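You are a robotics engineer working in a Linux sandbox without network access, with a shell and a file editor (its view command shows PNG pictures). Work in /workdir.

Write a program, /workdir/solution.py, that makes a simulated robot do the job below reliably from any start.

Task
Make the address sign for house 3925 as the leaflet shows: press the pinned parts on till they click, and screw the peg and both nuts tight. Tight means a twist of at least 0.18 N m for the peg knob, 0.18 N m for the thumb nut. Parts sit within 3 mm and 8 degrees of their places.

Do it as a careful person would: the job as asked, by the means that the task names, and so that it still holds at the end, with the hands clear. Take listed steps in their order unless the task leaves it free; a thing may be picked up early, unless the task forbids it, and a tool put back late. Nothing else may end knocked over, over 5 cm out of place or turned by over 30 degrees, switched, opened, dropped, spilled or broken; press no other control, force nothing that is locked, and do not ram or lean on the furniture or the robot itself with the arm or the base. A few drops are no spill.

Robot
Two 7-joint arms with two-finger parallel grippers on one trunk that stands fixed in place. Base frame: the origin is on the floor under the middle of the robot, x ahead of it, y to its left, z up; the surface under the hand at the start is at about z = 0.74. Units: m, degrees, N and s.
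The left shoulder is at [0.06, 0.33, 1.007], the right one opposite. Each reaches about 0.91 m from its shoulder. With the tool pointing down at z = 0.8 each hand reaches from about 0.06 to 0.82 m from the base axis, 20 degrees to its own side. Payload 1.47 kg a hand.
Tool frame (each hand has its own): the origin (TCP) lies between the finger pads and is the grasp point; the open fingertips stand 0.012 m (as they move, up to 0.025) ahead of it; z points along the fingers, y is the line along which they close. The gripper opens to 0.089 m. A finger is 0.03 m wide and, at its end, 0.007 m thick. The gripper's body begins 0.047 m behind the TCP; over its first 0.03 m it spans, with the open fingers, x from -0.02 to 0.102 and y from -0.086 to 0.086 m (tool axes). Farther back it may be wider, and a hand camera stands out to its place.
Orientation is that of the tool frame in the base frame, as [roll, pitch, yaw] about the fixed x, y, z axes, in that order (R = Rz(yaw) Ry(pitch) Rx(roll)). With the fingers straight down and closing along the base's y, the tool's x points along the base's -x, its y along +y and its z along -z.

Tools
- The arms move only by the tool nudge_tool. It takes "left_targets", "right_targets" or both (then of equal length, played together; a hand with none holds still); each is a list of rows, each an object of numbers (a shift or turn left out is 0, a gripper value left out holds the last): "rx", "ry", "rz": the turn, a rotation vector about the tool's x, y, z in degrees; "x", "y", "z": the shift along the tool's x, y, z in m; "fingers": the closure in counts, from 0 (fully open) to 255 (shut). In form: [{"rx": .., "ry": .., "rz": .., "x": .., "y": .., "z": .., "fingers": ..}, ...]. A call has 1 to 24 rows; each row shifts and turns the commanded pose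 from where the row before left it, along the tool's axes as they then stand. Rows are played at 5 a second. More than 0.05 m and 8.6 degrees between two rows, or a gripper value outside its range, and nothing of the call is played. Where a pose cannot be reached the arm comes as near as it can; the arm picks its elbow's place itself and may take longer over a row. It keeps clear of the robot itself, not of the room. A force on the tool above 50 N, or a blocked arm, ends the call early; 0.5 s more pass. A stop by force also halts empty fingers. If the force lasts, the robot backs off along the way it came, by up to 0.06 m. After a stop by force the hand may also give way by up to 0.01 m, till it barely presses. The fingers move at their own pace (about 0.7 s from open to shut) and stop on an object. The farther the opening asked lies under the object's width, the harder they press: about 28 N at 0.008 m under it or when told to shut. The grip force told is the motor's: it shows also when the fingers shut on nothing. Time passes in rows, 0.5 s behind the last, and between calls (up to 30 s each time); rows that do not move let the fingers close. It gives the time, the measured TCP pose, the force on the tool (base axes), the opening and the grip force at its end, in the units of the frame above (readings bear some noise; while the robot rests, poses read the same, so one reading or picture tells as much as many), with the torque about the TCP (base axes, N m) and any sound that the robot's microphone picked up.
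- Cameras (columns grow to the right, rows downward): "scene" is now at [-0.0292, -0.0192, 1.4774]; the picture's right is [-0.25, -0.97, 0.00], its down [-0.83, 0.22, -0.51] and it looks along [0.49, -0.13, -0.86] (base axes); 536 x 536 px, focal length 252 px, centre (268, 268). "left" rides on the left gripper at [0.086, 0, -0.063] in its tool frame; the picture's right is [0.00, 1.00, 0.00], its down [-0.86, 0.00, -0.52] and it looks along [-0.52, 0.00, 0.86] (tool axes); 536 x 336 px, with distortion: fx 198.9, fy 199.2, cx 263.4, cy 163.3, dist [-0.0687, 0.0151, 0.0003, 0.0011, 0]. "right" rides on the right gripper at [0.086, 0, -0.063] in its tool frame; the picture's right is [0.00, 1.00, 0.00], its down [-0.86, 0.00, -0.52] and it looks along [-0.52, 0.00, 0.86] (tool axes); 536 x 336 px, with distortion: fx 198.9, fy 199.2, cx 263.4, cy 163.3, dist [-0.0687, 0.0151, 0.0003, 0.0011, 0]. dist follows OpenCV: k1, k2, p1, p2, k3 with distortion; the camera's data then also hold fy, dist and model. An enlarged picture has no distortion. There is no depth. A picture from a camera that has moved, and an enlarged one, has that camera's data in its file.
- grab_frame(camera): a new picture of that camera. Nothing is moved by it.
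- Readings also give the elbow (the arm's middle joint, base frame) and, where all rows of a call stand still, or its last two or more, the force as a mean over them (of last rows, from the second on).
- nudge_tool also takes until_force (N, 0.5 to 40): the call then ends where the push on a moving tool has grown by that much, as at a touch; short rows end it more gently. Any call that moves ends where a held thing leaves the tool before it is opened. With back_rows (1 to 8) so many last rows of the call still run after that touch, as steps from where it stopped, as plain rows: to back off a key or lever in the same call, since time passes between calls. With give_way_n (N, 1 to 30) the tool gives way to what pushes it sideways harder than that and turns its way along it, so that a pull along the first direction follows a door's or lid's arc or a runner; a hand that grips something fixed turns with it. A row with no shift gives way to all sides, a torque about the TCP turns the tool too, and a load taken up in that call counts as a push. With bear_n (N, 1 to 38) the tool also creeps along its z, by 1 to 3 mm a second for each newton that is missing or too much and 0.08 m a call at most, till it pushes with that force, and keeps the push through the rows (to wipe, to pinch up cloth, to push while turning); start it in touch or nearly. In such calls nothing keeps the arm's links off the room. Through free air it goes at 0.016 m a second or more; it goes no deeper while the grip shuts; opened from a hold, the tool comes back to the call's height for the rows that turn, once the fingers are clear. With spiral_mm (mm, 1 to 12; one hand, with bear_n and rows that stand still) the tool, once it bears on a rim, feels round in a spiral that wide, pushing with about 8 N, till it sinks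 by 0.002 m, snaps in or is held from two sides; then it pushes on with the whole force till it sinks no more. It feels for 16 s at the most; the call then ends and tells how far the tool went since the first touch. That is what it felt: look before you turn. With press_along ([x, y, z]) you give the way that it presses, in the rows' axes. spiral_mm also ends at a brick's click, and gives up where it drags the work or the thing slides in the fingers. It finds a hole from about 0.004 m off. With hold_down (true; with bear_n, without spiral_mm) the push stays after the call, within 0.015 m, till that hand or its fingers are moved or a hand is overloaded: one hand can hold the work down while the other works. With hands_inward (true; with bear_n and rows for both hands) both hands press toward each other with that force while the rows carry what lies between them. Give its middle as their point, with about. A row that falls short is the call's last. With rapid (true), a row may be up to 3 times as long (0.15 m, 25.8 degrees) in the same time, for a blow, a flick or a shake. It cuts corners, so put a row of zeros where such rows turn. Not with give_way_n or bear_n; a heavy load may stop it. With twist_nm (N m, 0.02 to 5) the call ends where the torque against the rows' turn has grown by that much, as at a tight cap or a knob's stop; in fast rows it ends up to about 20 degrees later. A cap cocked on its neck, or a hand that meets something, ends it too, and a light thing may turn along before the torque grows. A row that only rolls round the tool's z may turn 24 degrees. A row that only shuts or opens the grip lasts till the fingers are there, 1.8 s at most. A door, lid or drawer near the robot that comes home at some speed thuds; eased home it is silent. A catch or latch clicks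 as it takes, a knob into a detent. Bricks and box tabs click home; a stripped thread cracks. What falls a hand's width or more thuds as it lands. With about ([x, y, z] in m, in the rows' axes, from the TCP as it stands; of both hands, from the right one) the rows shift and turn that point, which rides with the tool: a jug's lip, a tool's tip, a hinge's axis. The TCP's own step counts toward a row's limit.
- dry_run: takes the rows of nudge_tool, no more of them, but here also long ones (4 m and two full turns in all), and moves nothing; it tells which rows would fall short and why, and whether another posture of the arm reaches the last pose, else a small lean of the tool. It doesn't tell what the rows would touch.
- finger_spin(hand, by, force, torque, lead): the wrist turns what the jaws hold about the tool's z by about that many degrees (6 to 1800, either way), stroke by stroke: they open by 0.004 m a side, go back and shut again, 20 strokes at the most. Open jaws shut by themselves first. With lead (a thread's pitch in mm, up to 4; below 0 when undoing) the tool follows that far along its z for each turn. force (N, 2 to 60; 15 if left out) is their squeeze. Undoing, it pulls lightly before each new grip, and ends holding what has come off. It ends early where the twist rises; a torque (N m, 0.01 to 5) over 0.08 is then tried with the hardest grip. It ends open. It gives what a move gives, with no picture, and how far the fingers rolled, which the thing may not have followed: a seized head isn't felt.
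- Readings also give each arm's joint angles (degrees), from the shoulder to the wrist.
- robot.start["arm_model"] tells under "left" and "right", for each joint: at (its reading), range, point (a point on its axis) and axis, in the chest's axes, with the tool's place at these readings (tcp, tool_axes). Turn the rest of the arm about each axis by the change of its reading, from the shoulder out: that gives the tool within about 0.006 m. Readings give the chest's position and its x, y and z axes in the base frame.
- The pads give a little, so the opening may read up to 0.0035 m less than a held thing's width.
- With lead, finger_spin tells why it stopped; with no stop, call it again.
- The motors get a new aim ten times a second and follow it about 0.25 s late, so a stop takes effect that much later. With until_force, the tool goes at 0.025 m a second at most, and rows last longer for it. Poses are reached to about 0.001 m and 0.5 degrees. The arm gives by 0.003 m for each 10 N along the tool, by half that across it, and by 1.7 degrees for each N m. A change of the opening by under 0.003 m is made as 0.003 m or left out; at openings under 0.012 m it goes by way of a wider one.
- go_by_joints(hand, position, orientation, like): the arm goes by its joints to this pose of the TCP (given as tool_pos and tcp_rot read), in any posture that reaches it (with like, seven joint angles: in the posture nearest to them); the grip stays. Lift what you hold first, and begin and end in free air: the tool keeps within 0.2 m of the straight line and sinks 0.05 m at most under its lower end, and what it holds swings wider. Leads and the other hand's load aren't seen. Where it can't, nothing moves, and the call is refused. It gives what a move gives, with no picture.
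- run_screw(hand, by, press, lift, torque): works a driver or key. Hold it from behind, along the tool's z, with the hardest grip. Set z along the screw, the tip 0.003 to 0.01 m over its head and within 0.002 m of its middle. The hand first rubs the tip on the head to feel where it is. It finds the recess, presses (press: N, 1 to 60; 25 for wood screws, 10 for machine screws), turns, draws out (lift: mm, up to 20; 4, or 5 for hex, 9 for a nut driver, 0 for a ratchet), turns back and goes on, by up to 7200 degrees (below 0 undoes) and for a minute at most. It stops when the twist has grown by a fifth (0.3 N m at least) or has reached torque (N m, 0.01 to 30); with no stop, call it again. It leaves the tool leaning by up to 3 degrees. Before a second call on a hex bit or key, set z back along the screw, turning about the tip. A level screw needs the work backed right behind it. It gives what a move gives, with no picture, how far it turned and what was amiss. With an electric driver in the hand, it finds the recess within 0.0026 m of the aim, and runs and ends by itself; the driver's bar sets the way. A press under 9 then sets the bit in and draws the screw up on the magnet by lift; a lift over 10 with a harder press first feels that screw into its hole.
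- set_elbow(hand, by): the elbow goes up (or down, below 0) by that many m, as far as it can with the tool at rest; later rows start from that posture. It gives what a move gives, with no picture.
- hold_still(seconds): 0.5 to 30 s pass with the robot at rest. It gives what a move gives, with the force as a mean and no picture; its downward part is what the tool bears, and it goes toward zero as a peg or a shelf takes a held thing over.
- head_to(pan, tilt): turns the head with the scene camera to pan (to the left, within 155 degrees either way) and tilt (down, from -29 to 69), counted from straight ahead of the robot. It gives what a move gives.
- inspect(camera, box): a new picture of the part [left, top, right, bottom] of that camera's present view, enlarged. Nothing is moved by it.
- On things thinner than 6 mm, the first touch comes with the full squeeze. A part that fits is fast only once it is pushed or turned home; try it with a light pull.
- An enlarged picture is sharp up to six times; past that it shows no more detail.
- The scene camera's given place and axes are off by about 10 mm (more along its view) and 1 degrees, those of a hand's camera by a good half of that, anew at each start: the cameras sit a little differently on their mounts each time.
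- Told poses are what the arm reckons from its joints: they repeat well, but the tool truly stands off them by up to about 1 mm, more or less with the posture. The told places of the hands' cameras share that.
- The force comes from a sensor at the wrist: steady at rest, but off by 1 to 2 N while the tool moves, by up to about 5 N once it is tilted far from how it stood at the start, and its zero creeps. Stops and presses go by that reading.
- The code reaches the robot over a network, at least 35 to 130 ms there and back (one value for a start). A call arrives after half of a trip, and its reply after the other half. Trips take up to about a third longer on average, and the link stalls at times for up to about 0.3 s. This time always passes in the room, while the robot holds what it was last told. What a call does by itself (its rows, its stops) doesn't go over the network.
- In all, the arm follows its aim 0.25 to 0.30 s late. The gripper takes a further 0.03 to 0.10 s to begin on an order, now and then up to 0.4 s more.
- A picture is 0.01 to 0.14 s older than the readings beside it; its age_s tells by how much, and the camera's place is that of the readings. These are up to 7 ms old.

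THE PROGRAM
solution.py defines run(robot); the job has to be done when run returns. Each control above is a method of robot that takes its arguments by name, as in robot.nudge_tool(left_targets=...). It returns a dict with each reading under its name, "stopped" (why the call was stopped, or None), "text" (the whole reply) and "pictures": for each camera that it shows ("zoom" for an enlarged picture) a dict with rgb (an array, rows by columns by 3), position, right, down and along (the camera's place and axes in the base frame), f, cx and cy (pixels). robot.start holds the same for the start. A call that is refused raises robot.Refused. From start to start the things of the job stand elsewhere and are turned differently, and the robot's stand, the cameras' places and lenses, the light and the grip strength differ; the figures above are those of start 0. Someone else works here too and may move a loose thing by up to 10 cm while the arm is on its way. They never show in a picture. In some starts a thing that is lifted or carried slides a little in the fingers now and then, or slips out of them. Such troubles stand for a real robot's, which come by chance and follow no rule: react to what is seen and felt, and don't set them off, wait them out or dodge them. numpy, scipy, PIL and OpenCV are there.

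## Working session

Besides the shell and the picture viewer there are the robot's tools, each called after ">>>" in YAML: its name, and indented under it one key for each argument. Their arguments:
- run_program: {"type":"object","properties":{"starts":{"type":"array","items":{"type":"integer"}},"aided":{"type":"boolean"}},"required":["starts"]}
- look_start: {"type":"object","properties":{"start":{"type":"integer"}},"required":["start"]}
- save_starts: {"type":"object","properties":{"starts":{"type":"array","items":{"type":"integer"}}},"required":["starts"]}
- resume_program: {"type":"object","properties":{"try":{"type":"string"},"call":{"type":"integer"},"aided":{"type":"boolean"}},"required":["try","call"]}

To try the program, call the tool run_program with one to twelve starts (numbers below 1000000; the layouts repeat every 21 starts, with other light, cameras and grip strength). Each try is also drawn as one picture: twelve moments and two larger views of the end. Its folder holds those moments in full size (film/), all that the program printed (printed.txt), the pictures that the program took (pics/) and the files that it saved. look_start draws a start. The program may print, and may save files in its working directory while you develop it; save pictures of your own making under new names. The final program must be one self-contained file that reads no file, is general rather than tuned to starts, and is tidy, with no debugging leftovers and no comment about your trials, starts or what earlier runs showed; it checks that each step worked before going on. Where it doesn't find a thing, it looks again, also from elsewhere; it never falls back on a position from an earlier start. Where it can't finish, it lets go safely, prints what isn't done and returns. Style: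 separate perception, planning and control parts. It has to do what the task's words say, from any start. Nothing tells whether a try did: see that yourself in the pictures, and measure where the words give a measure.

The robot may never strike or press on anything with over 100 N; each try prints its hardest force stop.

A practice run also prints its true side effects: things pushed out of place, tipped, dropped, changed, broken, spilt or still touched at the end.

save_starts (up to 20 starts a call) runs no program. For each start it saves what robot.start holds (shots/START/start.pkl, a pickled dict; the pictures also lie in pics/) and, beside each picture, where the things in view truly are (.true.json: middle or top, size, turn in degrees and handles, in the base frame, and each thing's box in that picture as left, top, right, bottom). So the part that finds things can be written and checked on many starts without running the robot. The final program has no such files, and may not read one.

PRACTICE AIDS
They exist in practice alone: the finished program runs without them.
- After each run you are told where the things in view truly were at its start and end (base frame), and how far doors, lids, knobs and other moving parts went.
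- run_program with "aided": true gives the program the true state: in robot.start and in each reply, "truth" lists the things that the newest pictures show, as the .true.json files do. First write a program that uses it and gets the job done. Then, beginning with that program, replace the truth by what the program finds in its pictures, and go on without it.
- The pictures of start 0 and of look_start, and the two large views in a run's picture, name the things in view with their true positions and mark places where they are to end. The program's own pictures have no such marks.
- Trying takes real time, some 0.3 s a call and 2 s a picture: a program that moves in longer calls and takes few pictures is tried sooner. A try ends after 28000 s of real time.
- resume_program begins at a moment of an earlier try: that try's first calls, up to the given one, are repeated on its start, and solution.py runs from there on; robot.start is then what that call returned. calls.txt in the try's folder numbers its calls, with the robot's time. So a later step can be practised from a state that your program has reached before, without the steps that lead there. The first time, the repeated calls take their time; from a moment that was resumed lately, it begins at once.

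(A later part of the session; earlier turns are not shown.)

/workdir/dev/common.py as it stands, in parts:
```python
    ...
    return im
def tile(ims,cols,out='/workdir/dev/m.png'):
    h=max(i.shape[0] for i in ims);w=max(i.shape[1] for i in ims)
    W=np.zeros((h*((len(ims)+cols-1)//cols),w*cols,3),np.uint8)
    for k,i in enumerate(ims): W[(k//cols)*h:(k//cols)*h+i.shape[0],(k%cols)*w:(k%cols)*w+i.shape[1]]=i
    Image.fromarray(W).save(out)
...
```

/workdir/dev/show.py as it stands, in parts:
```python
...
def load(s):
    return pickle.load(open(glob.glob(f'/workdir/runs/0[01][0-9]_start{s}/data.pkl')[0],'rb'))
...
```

```bash
cd /workdir; grep -v '   note' runs/014_start13/trace.txt | grep -v 'changed by as much' | grep -v '  height' | cut -c1-200 | head -330
```

```text
[  51] calibrate left True (674.3 -75.2 754.9) h0.0 t0.0 [ -6.5   4.6 -10.8   1.6  10.6  -1.7] [-0.07  0.04  4.68]
[ 100] calibrate right True (674.4 -75.7 754.7) h0.0 t0.0 [  1.7  -4.2 -10.9  -5.9   4.8   8.3] [-0.06  0.01  4.81]
[ 100] MOVE planter frame final right cost 5.2 slant 0/0 from (613.0 -568.9 739.9) h178.8 t0.2 to (674.4 -344.7 766.7) h0.0 t0.0
[ 139]    confirm 12 (613.1 -568.9 739.9) h178.9 t0.1 was (613.0 -568.9 739.9) h178.8 t0.2
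[ 145]    picked gap 8.0 j [-19.  35.  -2.  98.   2.  47. 160.]
[ 153]    held 13 0.76 (-0.3 -0.2 0.4) h0.3 t0.1 at (673.9 -344.8 782.7) h0.3 t0.3
[ 153]    seat 1.00 (-0.1 0.1 0.2) h0.0 t0.0
[ 158]    bear 10 {} (675.0 -377.0 822.5) h0.1 t179.8 gap 8.0
[ 164]       right (674.3 -340.6 799.2) h0.1 t179.8 gap 0.0 [0.3 0.1 1.9] heard: snap
[ 167] MOVE lower slat final right cost 3.3 slant 0/0 from (447.4 -489.6 754.7) h65.7 t0.2 to (674.4 -365.7 822.2) h0.0 t0.0
[ 177]    confirm 14 (447.4 -489.4 755.0) h65.7 t0.6 was (447.4 -489.6 754.7) h65.7 t0.2
[ 182] !! lower slat: something is in the way of the fingers
[ 202] MOVE lower slat final right cost 3.5 slant 0/0 from (460.7 -230.7 754.7) h90.0 t0.2 to (674.3 -365.2 822.4) h-180.0 t0.0
[ 244]    confirm 19 (461.7 -230.5 754.7) h90.0 t0.5 was (460.7 -230.7 754.7) h90.0 t0.2
[ 249]    picked gap 26.0 j [ 11.   9.   3. 141.  -0.  30. 104.]
[ 255]    held 20 0.81 (0.2 0.0 0.7) h0.2 t0.5 at (673.9 -365.4 839.7) h-179.7 t0.5
[ 255]    seat 0.79 (0.0 0.2 0.2) h0.4 t0.0
[ 260]    bear 10 {} (675.6 -365.6 851.1) h-126.7 t179.8 gap 26.0
[ 268]       right (674.0 -365.7 856.1) h-89.8 t179.7 gap 0.0 [-12.6   0.1  21.9] heard: snap
[ 268]    bear 22 {} (674.0 -365.7 856.1) h-89.8 t179.7 gap 0.0
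[ 269] MOVE upper slat final right cost 5.2 slant 1/0 from (484.4 -451.0 755.0) h66.6 t0.5 to (674.4 -323.7 822.2) h0.0 t0.0
[ 280]    confirm 21 (485.0 -450.3 754.8) h66.6 t0.1 was (484.4 -451.0 755.0) h66.6 t0.5
[ 286]    picked gap 26.0 j [-17.  14.   1. 135.  -1.  32. -82.]
[ 291]    held 22 0.83 (0.2 0.5 0.5) h0.0 t0.1 at (674.5 -322.8 839.2) h0.2 t0.2
[ 291]    seat 0.73 (0.6 -0.0 0.2) h0.2 t0.0
[ 296]    bear 10 {} (675.8 -323.8 851.4) h-89.9 t179.9 gap 26.0
[ 304]       right (674.5 -323.7 856.3) h0.0 t179.7 gap 0.0 [-12.8  -0.5  22.6] heard: snap
[ 304]    bear 22 {} (674.5 -323.7 856.3) h0.0 t179.7 gap 0.0
[ 305] MOVE yellow daisy final right cost 3.4 slant 0/0 from (586.1 -449.6 754.9) h26.1 t0.3 to (625.4 -262.7 766.7) h36.0 t0.0
[ 315]    confirm 23 (586.6 -449.0 754.4) h25.9 t0.3 was (586.1 -449.6 754.9) h26.1 t0.3
[ 320]    picked gap 40.3 j [-11.  28.  -2. 112.   1.  40.  50.]
[ 325]    held 24 0.75 (-0.1 0.4 0.2) h0.2 t0.4 at (625.1 -263.0 783.4) h36.2 t0.5
[ 325]    seat 1.00 (1.2 0.3 0.3) h0.1 t0.0
[ 330]    bear 10 {} (626.8 -262.9 798.0) h-166.5 t179.6 gap 40.3
[ 332]       right (625.9 -262.4 792.1) h-160.2 t178.5 gap 40.3 [0.3 1.3 1.1] the right tool went since the first touch: [-0.0008, 0.0003, -0.0059] | heard: snap | stopped in row 6 (right hand): it sa
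[ 332]    bear 12 {'spiral_mm': 3} (625.9 -262.4 792.1) h-160.2 t178.5 gap 40.3
[ 334] MOVE orange daisy final right cost 3.6 slant 0/0 from (530.8 -355.7 754.6) h0.1 t0.3 to (723.4 -262.7 766.7) h36.0 t0.0
[ 345]    confirm 25 (530.9 -355.4 753.9) h-0.0 t0.5 was (530.8 -355.7 754.6) h0.1 t0.3
[ 350]    picked gap 40.3 j [ -3.  18.   0. 128.  -0.  34. -21.]
[ 356]    held 26 0.73 (-0.5 0.3 1.0) h0.2 t0.4 at (723.0 -263.1 783.2) h36.1 t0.6
[ 356]    seat 1.00 (0.6 -0.3 0.0) h0.0 t0.0
[ 361]    bear 10 {} (725.5 -262.9 797.9) h-73.1 t179.8 gap 40.3
[ 363]       right (724.0 -263.3 791.8) h133.3 t179.2 gap 40.3 [ 0.3 -0.3  1.2] the right tool went since the first touch: [-0.0015, -0.0005, -0.0065] | heard: snap | stopped in row 6 (right hand): it
[ 363]    bear 12 {'spiral_mm': 3} (724.0 -263.3 791.8) h133.3 t179.2 gap 40.3
[ 366] MOVE pink daisy final right cost 5.1 slant 0/0 from (530.8 -275.6 754.7) h-0.1 t0.4 to (674.4 -245.7 766.7) h0.0 t0.0
[ 378]    confirm 27 (531.3 -275.7 754.3) h-0.1 t0.4 was (530.8 -275.6 754.7) h-0.1 t0.4
[ 383]    picked gap 40.3 j [  6.  19.   0. 127.  -0.  35. -11.]
[ 388]    held 28 0.74 (-0.2 -0.4 -0.1) h0.1 t0.3 at (674.0 -245.8 782.4) h0.0 t0.5
[ 388]    seat 1.00 (0.6 -0.1 0.1) h0.0 t0.0
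[ 393]    bear 10 {} (675.5 -246.2 793.5) h144.7 t179.6 gap 40.3
[ 401]       right (675.4 -246.2 805.5) h160.9 t179.7 gap 0.0 [-11.2  -2.8  21.5] heard: snap
[ 401]    bear 22 {} (675.4 -246.2 805.5) h160.9 t179.7 gap 0.0
[ 402] MOVE digit three final left cost 3.3 slant 0/0 from (533.7 12.7 754.7) h-0.1 t0.2 to (674.4 42.3 766.7) h0.0 t0.0
[ 404]       right (675.0 -245.9 865.9) h0.0 t180.0 gap 0.0 [-0.4 -0.5 -0.7] stopped in row 3 (right hand): the held thing left the tool; the commanded pose is now the measured one
[ 404] !! digit three: the right hand was stopped: stopped in row 3 (right hand): the held thing left the tool; the commanded pose is now the measured one
[ 404] MOVE digit three final left cost 3.3 slant 0/0 from (533.7 12.7 754.7) h-0.1 t0.2 to (674.4 42.3 766.7) h0.0 t0.0
[ 415]    confirm 29 (534.6 12.9 755.3) h0.1 t0.3 was (533.7 12.7 754.7) h-0.1 t0.2
[ 420]    picked gap 39.9 j [ 34.  34.   1. 102.  -1.  44. -55.]
[ 422]       left (535.2 3.0 821.6) h-22.7 t179.6 gap 30.4 [-1.   0.2 -0.7] stopped in row 3 (left hand): the held thing left the tool; the commanded pose is now the measured one
[ 422] !! digit three: it is not in the fingers
[ 446] MOVE digit three final left cost 3.3 slant 0/0 from (533.5 7.7 754.4) h2.6 t0.1 to (674.4 42.3 766.7) h0.0 t0.0
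[ 486]    confirm 34 (533.9 8.0 755.6) h2.7 t0.2 was (533.5 7.7 754.4) h2.6 t0.1
[ 491]    picked gap 39.9 j [ 34.  34.   1. 102.  -1.  44. -52.]
[ 495]    held 35 0.91 (-1.2 -0.3 0.4) h-0.9 t0.3 at (673.3 42.1 786.0) h-0.9 t0.2
[ 495]    seat 1.00 (0.7 0.3 -0.0) h-0.0 t0.0
[ 501]    bear 10 {} (676.7 32.5 794.7) h-156.8 t179.6 gap 39.9
[ 510]       left (675.3 42.9 802.6) h-52.4 t179.7 gap 0.0 [-12.6   5.   23.2] heard: snap
[ 510]    bear 22 {} (675.3 42.9 802.6) h-52.4 t179.7 gap 0.0
[ 510] MOVE digit nine final right cost 3.6 slant 1/0 from (545.3 -171.4 754.9) h-55.0 t0.5 to (674.3 -31.2 766.9) h0.0 t0.0
[ 524]    confirm 36 (545.8 -171.8 755.1) h-54.4 t0.2 was (545.3 -171.4 754.9) h-55.0 t0.5
[ 529]    picked gap 40.7 j [ 18.  24.  -0. 118.   0.  38. -18.]
[ 534]    held 37 0.82 (-0.4 0.6 -0.1) h-0.2 t0.3 at (673.9 -30.7 785.3) h-0.2 t0.5
[ 534]    seat 1.00 (1.2 -0.6 -0.2) h0.0 t0.0
[ 540]    bear 10 {} (676.4 -29.4 795.3) h0.1 t179.9 gap 40.7
[ 548]       right (676.7 -32.6 802.1) h62.0 t179.6 gap 0.0 [-10.7  -4.5  22. ] heard: snap
[ 548]    bear 22 {} (676.7 -32.6 802.1) h62.0 t179.6 gap 0.0
[ 549] MOVE digit two final right cost 3.3 slant 1/0 from (534.4 -84.5 754.9) h0.2 t0.6 to (674.4 -105.7 766.7) h0.0 t0.0
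[ 559]    confirm 38 (535.0 -85.2 754.4) h0.0 t0.3 was (534.4 -84.5 754.9) h0.2 t0.6
[ 564]    picked gap 39.3 j [ 26.  28.   2. 112.  -2.  40. -61.]
[ 569]    held 39 0.82 (0.2 0.0 0.5) h0.6 t0.3 at (674.8 -106.6 786.5) h0.7 t0.3
[ 569]    seat 1.00 (1.7 -0.6 -0.0) h0.0 t0.0
[ 575]       right (676.2 -100.3 792.5) h-0.2 t179.9 gap 39.3 [-4.1 -1.3  9.9] heard: snap
[ 575]    bear 10 {} (676.2 -100.3 792.5) h-0.2 t179.9 gap 39.3
[ 578] MOVE digit five aside left cost 4.2 slant 0/0 from (549.2 230.0 754.8) h177.2 t0.1 to (538.4 204.2 754.7) h0.0 t0.0
[ 600]    confirm 40 (549.8 229.7 755.2) h177.1 t0.3 was (549.2 230.0 754.8) h177.2 t0.1
[ 605]    picked gap 39.7 j [ 10.  22.   1. 122.  -0.  36.  98.]
[ 639]    examine digit five [41, 42, 43] 0.83 (537.0 205.2 755.4) h-0.0 t0.1
[ 639] MOVE digit five final right cost 4.1 slant 0/0 from (537.1 205.2 754.9) h-0.0 t0.0 to (674.3 -179.2 766.9) h0.0 t0.0
[ 665]    confirm 44 (538.0 204.6 755.0) h0.0 t0.1 was (537.1 205.2 754.9) h-0.0 t0.0
[ 670]    picked gap 39.7 j [ 46.  65.   2.  47.  -2.  68. -42.]
[ 676]    held 45 0.90 (-0.6 -0.8 -0.2) h-0.4 t4.4 at (673.8 -180.5 786.3) h-0.4 t4.4
[ 676]    seat 1.00 (1.6 -0.5 -0.2) h0.1 t0.0
[ 679]    held 46 0.89 (0.1 0.3 -0.1) h-0.0 t0.1 at (676.3 -180.7 785.9) h-0.0 t0.2
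[ 679]    seat 1.00 (1.4 -0.3 -0.2) h0.0 t0.0
[ 684]    bear 10 {} (677.2 -192.2 793.9) h-92.0 t175.5 gap 39.7
[ 691]       right (675.6 -179.5 803.6) h0.4 t179.9 gap 0.0 [-0.2 -0.5  1.3] stopped in row 2 (right hand): the held thing left the tool; the commanded pose is now the measured one
[ 691] !! digit five: the right hand was stopped: stopped in row 2 (right hand): the held thing left the tool; the commanded pose is now the measured one
[ 715]    examine digit five [47, 48, 49] 0.79 (675.6 -179.7 768.5) h0.0 t0.4
[ 715] MOVE digit five final right cost 3.3 slant 0/0 from (675.6 -179.7 768.5) h0.0 t0.4 to (674.4 -179.7 766.7) h0.0 t0.0
[ 734]    confirm 50 (675.5 -180.1 767.9) h0.1 t0.3 was (675.6 -179.7 768.5) h0.0 t0.4
[ 739]    picked gap 39.7 j [ 12.  43.   1.  85.  -1.  53. -76.]
[ 747]       right (676.3 -180.0 802.3) h180.0 t179.7 gap 0.0 [-12.   -3.2  22.3] heard: snap
[ 747]    bear 22 {} (676.3 -180.0 802.3) h180.0 t179.7 gap 0.0
[ 748] MOVE lantern final left cost 3.6 slant 0/0 from (543.5 311.8 754.9) h-72.8 t0.4 to (674.4 112.3 766.7) h0.0 t0.0
[ 761]    confirm 51 (543.9 311.7 755.8) h-72.9 t0.6 was (543.5 311.8 754.9) h-72.8 t0.4
[ 766]    picked gap 38.0 j [ -4.  20.   6. 125.  -4.  36.  22.]
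[ 771]    held 52 0.81 (-1.2 0.6 -0.4) h-0.6 t0.3 at (673.3 113.4 787.2) h-0.6 t0.3
[ 771]    seat 1.00 (1.0 0.1 -0.2) h-0.0 t0.0
[ 777]    bear 10 {} (676.6 112.1 796.1) h-89.6 t179.6 gap 38.0
[ 780]    verify 53
[ 782] MOVE peg knob final left cost 2.9 slant 1/0 from (452.0 29.6 754.4) h8.2 t0.7 to (674.3 167.8 772.9) h15.0 t0.0
[ 800]    confirm 54 (452.7 29.4 754.6) h6.0 t0.8 was (452.0 29.6 754.4) h8.2 t0.7
[ 805]    picked gap 26.9 j [ 36.  19.   1. 123.   1.  38. 102.]
[ 810]    held 55 0.80 (-0.3 -0.2 0.1) h0.6 t0.3 at (674.2 167.9 787.4) h15.8 t0.4
[ 810]    seat 0.85 (1.5 -0.1 -0.1) h-0.0 t0.0
[ 877]       left (674.2 169.3 818.6) h-142.0 t179.3 gap 40.7 [-1.4 -0.1 -0.9] fingers rolled: 1170.0 | strokes: 7
[ 946]       left (674.4 169.0 816.3) h106.9 t179.9 gap 40.3 [-1.2  0.1 -1. ] fingers rolled: 824.0 | strokes: 7 | stopped: the twist at the wrist rose to the torque asked for
[ 947]    verify 56
[ 949] MOVE hanger batten final left cost 5.4 slant 0/0 from (444.0 220.2 755.2) h-89.9 t0.1 to (674.2 211.8 766.9) h0.0 t0.0
[ 958]    confirm 57 (444.7 220.0 755.7) h-90.0 t0.1 was (444.0 220.2 755.2) h-89.9 t0.1
[ 963]    picked gap 27.9 j [ 10.   6.  -0. 145.   0.  29. -80.]
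[ 964]       left (444.8 261.4 822.8) h0.3 t179.9 gap 17.2 [-1.4 -0.2 -1.4] stopped in row 3 (left hand): the held thing left the tool; the commanded pose is now the measured one
[ 964] !! hanger batten: it is not in the fingers
[ 987] MOVE hanger batten final left cost 5.4 slant 0/0 from (443.9 220.7 755.5) h-89.5 t0.4 to (674.4 211.3 766.7) h0.0 t0.0
[1010]    confirm 62 (444.6 220.8 755.7) h-89.6 t0.2 was (443.9 220.7 755.5) h-89.5 t0.4
[1015]    picked gap 27.9 j [ 10.   6.   0. 145.   0.  29. -79.]
[1021]    held 63 0.73 (-0.2 -0.1 0.1) h0.4 t1.1 at (674.4 212.1 791.4) h0.1 t1.2
[1021]    seat 1.00 (-0.3 0.7 -0.0) h0.0 t0.0
[1028]    bear 10 {} (633.2 213.6 794.9) h25.0 t179.1 gap 27.9
[1030]    verify 64
[1032] MOVE near thumb nut final left cost 3.0 slant 0/0 from (437.2 -56.0 755.0) h8.0 t0.5 to (622.2 211.8 776.9) h15.0 t0.0
[1042]    confirm 65 (438.0 -55.6 755.6) h7.0 t0.3 was (437.2 -56.0 755.0) h8.0 t0.5
[1047]    picked gap 26.9 j [ 47.  28.  -1. 112.   0.  41.  97.]
[1050]       left (488.0 17.7 823.4) h-126.0 t179.8 gap 16.0 [-1.6  0.  -0.7] stopped in row 4 (left hand): the held thing left the tool; the commanded pose is now the measured one
[1050] !! near thumb nut: it is not in the fingers
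[1102]    examine near thumb nut [70, 71, 72] 0.79 (415.5 86.8 754.4) h7.1 t0.6
[1102] MOVE near thumb nut final left cost 3.0 slant 1/0 from (415.5 86.8 754.4) h7.1 t0.6 to (622.2 211.8 776.9) h0.0 t0.0
[1128]    confirm 73 (415.5 86.8 754.9) h8.3 t0.4 was (415.5 86.8 754.4) h7.1 t0.6
[1132]    picked gap 26.9 j [ 30.  12.   4. 137.  -0.  31. 103.]
[1137]    held 74 0.84 (-0.3 -0.1 0.3) h-1.4 t0.9 at (622.4 211.3 790.4) h-1.3 t1.0
[1137]    seat 0.85 (-0.1 0.4 -0.1) h0.0 t0.0
[1203]       left (622.5 211.3 808.6) h-126.6 t178.5 gap 40.7 [-1.4  0.3 -1. ] fingers rolled: 1160.0 | strokes: 7
[1272]       left (622.7 212.4 807.7) h-3.0 t179.2 gap 40.3 [-1.5  0.2 -1.5] fingers rolled: 824.0 | strokes: 7 | stopped: the twist at the wrist rose to the torque asked for
[1273]    verify 75
[1275] MOVE far thumb nut final left cost 3.0 slant 1/0 from (427.3 -0.4 755.1) h11.2 t1.1 to (726.2 211.8 776.9) h15.0 t0.0
[1291]    confirm 76 (428.6 0.0 756.2) h17.6 t0.3 was (427.3 -0.4 755.1) h11.2 t1.1
[1296]    picked gap 26.9 j [ 36.  21.   6. 123.  -4.  36. 107.]
[1302]    held 77 0.50 (-0.3 -0.1 -0.4) h-0.6 t1.1 at (726.3 211.6 789.8) h14.4 t1.2
[1302]    seat 0.78 (-0.4 -0.1 0.0) h0.1 t0.0
[1369]       left (726.5 209.3 818.2) h-79.5 t178.6 gap 0.0 [-1.5  0.8 -0.5] fingers rolled: 960.0 | strokes: 6 | stopped: the grip shut on nothing
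[1371] !! far thumb nut: it is not in the fingers
[1406]       right (710.3 -607.1 905.8) h179.9 t179.9 gap 88.8 [-0.8  0.3 -0.5] right hand out of reach, approached as far as the arm can: row 2 (row 2: the arm is stretched; short by 0.021 m and 0.0 
[1413]       right (712.4 -607.5 906.4) h143.2 t179.8 gap 88.8 [-0.8  0.  -0.1] right hand out of reach, approached as far as the arm can: row 2 (row 2: the arm is stretched; short by 0.02 m and 0.0 d
[1420]    examine far thumb nut [82, 83, 84] 0.24 (706.3 -616.8 740.4) h8.5 t41.7
[1420] !! far thumb nut: it was not found
[1432]       right (711.2 -607.5 908.1) h-143.3 t179.8 gap 88.8 [-0.7  0.3 -0.1] right hand out of reach, approached as far as the arm can: row 2 (row 2: the arm is stretched; short by 0.018 m and 0.0
[1463]       right (698.9 -637.1 905.2) h-127.1 t179.8 gap 88.8 [-1.   0.  -0.7] right hand out of reach, approached as far as the arm can: row 2 (row 2: the arm is stretched; short by 0.02 m and 0.0 
[1470]       right (698.3 -636.9 907.0) h0.0 t180.0 gap 88.8 [-0.7  0.5 -0.5] right hand out of reach, approached as far as the arm can: row 2 (row 2: the arm is stretched; short by 0.021 m and 0.0 de
[1479]    examine far thumb nut [89, 90, 91] 0.20 (741.3 -622.6 754.5) h1.7 t96.5
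[1479] !! far thumb nut: it was not found
[1490]       right (698.4 -636.9 907.1) h89.8 t179.9 gap 88.8 [-0.3  0.1 -0.4] right hand out of reach, approached as far as the arm can: row 2 (row 2: the arm is stretched; short by 0.021 m and 0.0 d
[1537]    examine far thumb nut [96, 97, 98] 0.24 (706.7 -617.9 747.7) h-36.5 t77.5
[1537] !! far thumb nut: it was not found
[1577]       right (711.6 -608.0 905.5) h-90.1 t179.9 gap 88.8 [-0.8  0.2 -0.1] right hand out of reach, approached as far as the arm can: row 2 (row 2: the arm is stretched; short by 0.021 m and 0.0 
[1584]       right (711.9 -608.0 906.0) h-89.9 t179.9 gap 88.8 [-0.7  0.6 -0.7] right hand out of reach, approached as far as the arm can: row 2 (row 2: the arm is stretched; short by 0.021 m and 0.0 
[1592]    examine far thumb nut [103, 104, 105] 0.25 (706.2 -617.1 740.5) h-1.0 t42.3
[1592] !! far thumb nut: it was not found
[1601]       right (712.7 -608.7 900.6) h179.9 t179.9 gap 88.8 [-0.4  0.4 -0.4] right hand out of reach, approached as far as the arm can: row 2 (row 2: the arm is stretched; short by 0.027 m and 0.0 
[1634]       right (712.1 -607.7 904.8) h-0.2 t179.9 gap 88.8 [-0.4  0.1 -0.2] right hand out of reach, approached as far as the arm can: row 2 (row 2: the arm is stretched; short by 0.02 m and 0.0 de
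[1642]       right (711.5 -607.6 906.8) h-90.0 t179.9 gap 88.8 [-0.7  0.1 -0.9] right hand out of reach, approached as far as the arm can: row 2 (row 2: the arm is stretched; short by 0.021 m and 0.0 
[1650]    examine far thumb nut [110, 111, 112] 0.25 (706.2 -617.1 740.4) h8.5 t41.9
[1650] !! far thumb nut: it was not found
[1662]       right (713.2 -607.7 900.9) h89.9 t179.9 gap 88.8 [-0.5  0.6 -0.4] right hand out of reach, approached as far as the arm can: row 2 (row 2: the arm is stretched; short by 0.027 m and 0.0 d
[1712]    examine far thumb nut [117, 118, 119] 0.25 (706.7 -617.1 739.5) h2.3 t36.8
[1712] !! far thumb nut: it was not found
[1746] !! far thumb nut: it was not found
[1796]    examine far thumb nut [128, 129, 130] 0.39 (739.7 187.4 759.5) h-1.1 t5.9
[1815]       right (710.4 -609.4 907.4) h0.1 t179.9 gap 88.8 [-0.4 -0.1 -0.7] right hand out of reach, approached as far as the arm can: row 2 (row 2: the arm is stretched; short by 0.018 m and 0.0 de
[1822]       right (710.7 -609.6 907.1) h90.0 t179.9 gap 88.8 [-0.4 -0.1 -1.1] right hand out of reach, approached as far as the arm can: row 2 (row 2: the arm is stretched; short by 0.018 m and 0.0 d
[1829]    examine far thumb nut [131, 132, 133] 0.25 (713.7 -601.9 747.1) h43.2 t88.5
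[1829] !! far thumb nut: it was not found
[1840]       right (711.0 -609.9 905.0) h179.8 t179.9 gap 88.8 [-1.   0.2 -0.7] right hand out of reach, approached as far as the arm can: row 2 (row 2: the arm is stretched; short by 0.02 m and 0.0 d
[1844] !! Not done: far thumb nut.
[1844] !! sim 1844 s, real 2662 s
```

```bash
cd /workdir; cut -c1-200 runs/014_start15/trace.txt | head -60; grep -v '   note' runs/014_start18/trace.txt | grep -E '!!|MOVE|rolled|examine' | cut -c1-200
```

```text
[  46]       left (479.7 94.2 791.2) h-0.1 t179.9 gap 0.0 [-0.1  0.2  0.1] stopped in row 6 (left hand): the force on the tool changed by as much as was asked; the commanded pose now lies on the row's
[  49] calibrate left True (525.4 -25.3 754.8) h0.2 t0.0 [  2.1  -1.3  -3.  -16.7   3.7  -4.6] [-0.03  0.04  4.65]
[  95]       right (480.3 -144.9 791.4) h-52.9 t179.8 gap 0.0 [-0.4 -0.3  1.6] stopped in row 7 (right hand): the force on the tool changed by as much as was asked; the commanded pose now lies on the 
[  98] calibrate right True (525.4 -24.9 754.9) h-0.0 t0.0 [ 3.6 -1.2 13.  -4.9  7.6  9.9] [0.   0.03 4.67]
[  98]    note lower slat 0.62 True (312.0 -365.1 755.1) h90.0 t0.3
[  98]    note upper slat 0.56 True (312.3 -180.3 756.3) h89.9 t1.1
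[  98]    note yellow daisy 0.65 True (435.2 -497.9 739.7) h23.8 t0.2
[  98]    note orange daisy 0.57 True (382.1 -304.9 755.5) h-0.2 t0.9
[  98]    note pink daisy 0.56 True (393.3 -235.2 756.2) h6.4 t0.0
[  98]    note digit three 0.56 True (385.0 62.7 755.7) h0.1 t0.7
[  98]    note digit nine 0.52 True (385.6 -131.0 756.5) h0.0 t0.9
[  98]    note digit two 0.57 True (383.5 -56.6 755.5) h-93.3 t0.2
[  98]    note digit five 0.54 True (384.7 159.6 755.6) h0.1 t0.4
[  98]    note lantern 0.51 True (389.3 259.4 754.3) h0.2 t0.6
[  98]    note peg knob 0.61 True (284.0 26.4 755.6) h13.6 t0.9
[  98]    note hanger batten 0.48 True (294.4 269.3 754.8) h-89.7 t0.6
[  98]    note near thumb nut 0.49 True (301.3 76.6 755.3) h22.0 t0.2
[  98]    note planter frame 0.23 False (551.5 -475.8 754.5) h158.5 t9.5
[  98]    note far thumb nut 0.39 False (268.7 -53.5 756.1) h6.3 t14.7
[ 145]    examine planter frame [12, 13, 14] 0.62 (555.2 -474.9 755.2) h163.0 t0.3
[ 145] MOVE planter frame final right cost 7.6 slant 0/0 from (555.2 -474.9 755.2) h163.0 t0.3 to (525.3 -293.9 766.9) h-0.0 t0.0
[ 158] !! planter frame: a pose is out of reach
[ 158] MOVE planter frame final right cost 7.6 slant 0/0 from (555.2 -474.9 755.2) h163.0 t0.3 to (525.3 -293.9 766.9) h-0.0 t0.0
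[ 158] !! planter frame: a pose is out of reach
[ 158] MOVE planter frame final right cost 7.6 slant 0/0 from (555.2 -474.9 755.2) h163.0 t0.3 to (525.3 -293.9 766.9) h-0.0 t0.0
[ 158] !! planter frame: a pose is out of reach
[ 158] MOVE planter frame final right cost 7.6 slant 0/0 from (555.2 -474.9 755.2) h163.0 t0.3 to (525.3 -293.9 766.9) h-0.0 t0.0
[ 158] !! planter frame: a pose is out of reach
[ 158] MOVE planter frame final right cost 7.6 slant 0/0 from (555.2 -474.9 755.2) h163.0 t0.3 to (525.3 -293.9 766.9) h-0.0 t0.0
[ 158] !! planter frame: a pose is out of reach
[ 158] MOVE planter frame final right cost 7.6 slant 0/0 from (555.2 -474.9 755.2) h163.0 t0.3 to (525.3 -293.9 766.9) h-0.0 t0.0
[ 158] !! planter frame: a pose is out of reach
[ 158] MOVE planter frame final right cost 7.6 slant 0/0 from (555.2 -474.9 755.2) h163.0 t0.3 to (525.3 -293.9 766.9) h-0.0 t0.0
[ 158] !! planter frame: a pose is out of reach
[ 158] MOVE planter frame final right cost 7.6 slant 0/0 from (555.2 -474.9 755.2) h163.0 t0.3 to (525.3 -293.9 766.9) h-0.0 t0.0
[ 158] !! planter frame: a pose is out of reach
[ 158] MOVE planter frame final right cost 7.6 slant 0/0 from (555.2 -474.9 755.2) h163.0 t0.3 to (525.3 -293.9 766.9) h-0.0 t0.0
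[ 158] !! planter frame: a pose is out of reach
[ 176] !! Not done: planter frame, lower slat, upper slat, yellow daisy, orange daisy, pink daisy, digit three, digit nine, digit two, digit five, lantern, peg knob, hanger batten, near thumb nut, far
[ 176] !! sim 176 s, real 299 s
[ 104] MOVE planter frame final right cost 2.2 slant 0/0 from (565.3 -410.0 755.3) h-0.0 t0.4 to (575.4 -294.0 766.9) h-0.0 t0.0
[ 168] MOVE lower slat final right cost 3.5 slant 0/0 from (361.9 -365.2 755.0) h89.8 t0.4 to (575.4 -315.0 822.4) h-0.0 t0.0
[ 203] MOVE upper slat final right cost 4.9 slant 0/0 from (362.1 -180.2 755.2) h90.1 t0.2 to (575.4 -273.0 822.4) h-0.0 t0.0
[ 260]    examine yellow daisy [18, 19, 20] 0.76 (418.8 -470.6 753.9) h4.4 t42.5
[ 260] MOVE yellow daisy aside right cost 5.7 slant 42/0 from (418.8 -470.6 753.9) h4.4 t42.5 to (440.3 -424.9 754.9) h-0.0 t0.0
[ 320]    examine yellow daisy [22, 23, 24] 0.75 (440.5 -425.2 754.6) h0.1 t0.3
[ 320] MOVE yellow daisy final right cost 3.3 slant 0/0 from (440.6 -425.1 754.9) h0.1 t0.0 to (526.4 -211.9 766.9) h-0.0 t0.0
[ 363] MOVE orange daisy final right cost 3.5 slant 0/0 from (432.3 -305.0 755.4) h0.0 t0.3 to (624.4 -212.0 766.9) h36.0 t0.0
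[ 398] MOVE pink daisy final right cost 4.7 slant 0/0 from (432.2 -225.1 755.2) h0.1 t0.1 to (575.5 -195.0 766.9) h-0.0 t0.0
[ 436] MOVE digit three final left cost 3.3 slant 0/0 from (435.0 62.8 755.3) h-0.1 t0.3 to (575.6 93.0 766.9) h-0.0 t0.0
[ 474] MOVE digit nine final right cost 3.3 slant 0/0 from (435.2 -130.9 755.4) h-0.2 t0.4 to (575.1 18.8 766.7) h0.1 t0.0
[ 509] MOVE digit two final right cost 5.0 slant 1/0 from (435.2 -34.4 755.4) h0.6 t0.7 to (575.5 -55.0 766.9) h-0.0 t0.0
[ 541] MOVE digit five final right cost 3.6 slant 0/0 from (365.1 -11.3 755.4) h61.0 t0.4 to (575.5 -129.0 766.9) h-0.0 t0.0
[ 573] MOVE lantern final left cost 3.2 slant 0/0 from (439.7 259.3 755.0) h0.1 t0.4 to (575.7 163.0 766.9) h-0.0 t0.0
[ 607] MOVE peg knob final left cost 2.8 slant 0/0 from (368.9 79.7 755.1) h13.5 t0.5 to (574.8 217.8 772.7) h15.1 t0.0
[ 692]       left (575.1 219.1 818.5) h-147.5 t179.6 gap 40.4 [-0.6  0.1  0.5] fingers rolled: 1160.0 | strokes: 7
[ 760]       left (574.9 219.3 815.3) h112.2 t179.5 gap 39.2 [-0.5 -0.2  0.7] fingers rolled: 823.0 | strokes: 7 | stopped: the twist at the wrist rose to the torque asked for
[ 764] MOVE hanger batten final left cost 5.4 slant 0/0 from (329.6 341.6 754.7) h-99.0 t0.3 to (574.8 261.8 766.7) h0.1 t0.0
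[ 822]    examine near thumb nut [48, 49, 50] 0.69 (309.3 -147.2 743.9) h29.0 t36.4
[ 822] MOVE near thumb nut aside left cost 10.0 slant 16/20 from (309.3 -147.2 743.9) h29.0 t36.4 to (370.5 -64.8 754.9) h-0.0 t0.0
[ 887]    examine near thumb nut [52, 53, 54] 0.74 (370.2 -65.9 753.7) h0.1 t0.3
[ 887] MOVE near thumb nut final left cost 2.8 slant 0/0 from (370.2 -65.8 754.9) h0.1 t0.0 to (523.7 262.1 776.9) h-0.0 t0.0
[ 992]       left (521.8 263.2 809.3) h-152.6 t179.8 gap 40.8 [-0.4 -0.3  0.5] fingers rolled: 1150.0 | strokes: 7
[1061]       left (522.0 262.2 806.8) h99.0 t179.5 gap 40.4 [-0.5 -0.2  0.3] fingers rolled: 849.0 | strokes: 7 | stopped: the twist at the wrist rose to the torque asked for
[1087]    examine far thumb nut [58, 59, 60] 0.76 (370.4 183.6 754.5) h7.4 t0.8
[1087] MOVE far thumb nut final left cost 2.9 slant 0/0 from (370.3 183.7 754.7) h7.4 t0.0 to (626.8 261.9 776.7) h0.1 t0.0
[1187]       left (626.7 263.5 810.7) h111.6 t179.8 gap 40.8 [-0.6  0.2  0.7] fingers rolled: 1170.0 | strokes: 7
[1255]       left (626.4 262.3 809.0) h164.9 t179.2 gap 40.4 [-0.6  0.2  0.8] fingers rolled: 823.0 | strokes: 7 | stopped: the twist at the wrist rose to the torque asked for
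[1262] !! The sign is complete.
[1262] !! sim 1262 s, real 2013 s
```

```bash
cd /workdir; awk '/^\[12[7-9]|^\[13/' runs/014_start13/trace.txt | cut -c1-260; cat dev/common.py | head -80; cat dev/show.py; cat > dev/vw.py <<'E'
import sys,pickle,numpy as np,cv2
L=pickle.load(open(f'/workdir/runs/{sys.argv[1]}/views.pkl','rb'))
ims=[]
for n in map(int,sys.argv[2:]):
    im=np.ascontiguousarray(L[n]['rgb'][...,::-1]); im=cv2.resize(im,(640,int(640*im.shape[0]/im.shape[1]))); im=cv2.copyMakeBorder(im,0,max(0,402-im.shape[0]),0,0,0)[:402]
    cv2.putText(im,'%d t%.0f'%(n,L[n]['t']),(5,20),0,.6,(0,0,255),2); ims.append(im)
c=2 if len(ims)>1 else 1
while len(ims)%c: ims.append(ims[0]*0)
cv2.imwrite('/workdir/dev/m.png',np.vstack([np.hstack(ims[i:i+c]) for i in range(0,len(ims),c)]))
E
python dev/vw.py 014_start13 74 77 76 128 129 130
```

```text
[1272]       left (622.7 212.4 807.7) h-3.0 t179.2 gap 40.3 [-1.5  0.2 -1.5] fingers rolled: 824.0 | strokes: 7 | stopped: the twist at the wrist rose to the torque asked for
[1273]    verify 75
[1275] MOVE far thumb nut final left cost 3.0 slant 1/0 from (427.3 -0.4 755.1) h11.2 t1.1 to (726.2 211.8 776.9) h15.0 t0.0
[1291]    confirm 76 (428.6 0.0 756.2) h17.6 t0.3 was (427.3 -0.4 755.1) h11.2 t1.1
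[1296]    picked gap 26.9 j [ 36.  21.   6. 123.  -4.  36. 107.]
[1302]    held 77 0.50 (-0.3 -0.1 -0.4) h-0.6 t1.1 at (726.3 211.6 789.8) h14.4 t1.2
[1302]    seat 0.78 (-0.4 -0.1 0.0) h0.1 t0.0
[1305]       left (726.3 211.5 813.2) h-146.1 t178.7 gap 26.5 [-1.6  0.4 -1. ] stopped in row 4 (left hand): the force on the tool changed by as much as was asked; the commanded pose now lies on the row's line, as far along as the tool got
[1305]    height 7.0 (0.4 -0.3 7.0) h0.0 t0.2
[1369]       left (726.5 209.3 818.2) h-79.5 t178.6 gap 0.0 [-1.5  0.8 -0.5] fingers rolled: 960.0 | strokes: 6 | stopped: the grip shut on nothing
[1371] !! far thumb nut: it is not in the fingers
[1394]    note far thumb nut 0.24 True (741.6 -688.4 740.9) h2.7 t1.1
import sys,glob,pickle,time,json
import numpy as np, cv2
from PIL import Image
np.set_printoptions(precision=4,suppress=True,linewidth=170)
for f in sorted(glob.glob('/workdir/src/[0-8]*.py')): exec(compile(open(f).read(),f,'exec'),globals())
def draw(view,items,gain=1.0,sc=2,others=()):
    im=cv2.resize(np.clip(view.rgb*float(gain),0,255).astype(np.uint8),None,fx=sc,fy=sc,interpolation=cv2.INTER_CUBIC)
    for shape,T in items:
        idx=visible_edges(shape,T,view,others); m=match_edges(shape,T,view,1.2*MM,idx)
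        for p,w in zip(view.project(m.points),m.weights):
            cv2.circle(im,tuple(np.round(((p+.5)*sc-.5)*16).astype(int).tolist()),16,(0,255,0) if w>0.4 else (255,0,0),-1,cv2.LINE_AA,4)
    return im
def tile(ims,cols,out='/workdir/dev/m.png'):
    h=max(i.shape[0] for i in ims);w=max(i.shape[1] for i in ims)
    W=np.zeros((h*((len(ims)+cols-1)//cols),w*cols,3),np.uint8)
    for k,i in enumerate(ims): W[(k//cols)*h:(k//cols)*h+i.shape[0],(k%cols)*w:(k%cols)*w+i.shape[1]]=i
    Image.fromarray(W).save(out)
def fmt(T): return '(%.4f %.4f %.4f) h%.1f t%.1f'%(*T[:3,3],heading_of(T),tilt_of(T))
CAL0={'L':np.array([3.7106,-3.5792,5.2648,-3.3152,-6.4756,8.0379])/1000,'R':np.array([-0.54,1.5435,0.9227,-7.7368,2.0413,-6.0455])/1000}
def V0(n,s,r='005'): return View(pickle.load(open(f'/workdir/runs/{r}_start0/{n}.pkl','rb')),moved(np.eye(4),CAL0[s]))
from common import *
def load(s):
    return pickle.load(open(glob.glob(f'/workdir/runs/0[01][0-9]_start{s}/data.pkl')[0],'rb'))
if __name__=='__main__':
    tag=sys.argv[1]; cols=int(sys.argv[2]); sc=float(sys.argv[3])
    ims=[]
    for s in sys.argv[4:]:
        d=load(s)
        for cam,t,p,tool,gap in d['views']:
            if t.startswith(tag): ims.append(cv2.resize(np.asarray(p['rgb'])[...,:3],None,fx=sc,fy=sc,interpolation=cv2.INTER_AREA))
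    tile(ims,cols); print(len(ims))
STARTS=(0,1,2,3,4,5,6,7,8,11,13,18)
def mkviews(d):
    out=[]
    for cam,t,p,tool,gap in d['views']:
        v=View(p,blinds=[] if tool is None else [(tool,l-MM,h+MM) for l,h in hand_boxes(gap)[:10]]); v.cam=cam; v.tag=t; out.append(v)
    return out
def calibrated(s):
    d=load(s); V=mkviews(d); T,C=pickle.load(open('/workdir/dev/cal.pkl','rb'))[s]
    for v in V:
        if v.cam in C: v.camera=v.told@C[v.cam]
    for c in C:
        g=mat_grey([v for v in V if v.cam==c and v.tag=='survey'],T)
        for v in V:
            if v.cam==c: v.grey=g
    return d,V,T
NAMES={'planter frame':['planter frame'],'planter slat':['lower slat','upper slat'],'wooden daisy':['pink daisy','orange daisy','yellow daisy'],'lantern ornament':['lantern'],'thumb nut':['near thumb nut','far thumb nut']}
def truth_poses(things,parts):
    by={p.name:p for p in parts}; out={}; used={}
    for t in sorted(things,key=lambda t:-t['centre'][1]):
        names=NAMES.get(t['name'],[t['name']]); k=used.get(t['name'],0)
        if names[0] not in by or k>=len(names): continue
        used[t['name']]=k+1; p=by[names[k]]
        F=level((*t['centre'][:2],t['foot_top_z'][0]),t['yaw']+90); F=F@shift(-p.shape.middle[0],-p.shape.middle[1],0); out[p]=F; p.tilt=t['tilt']
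    return out
```

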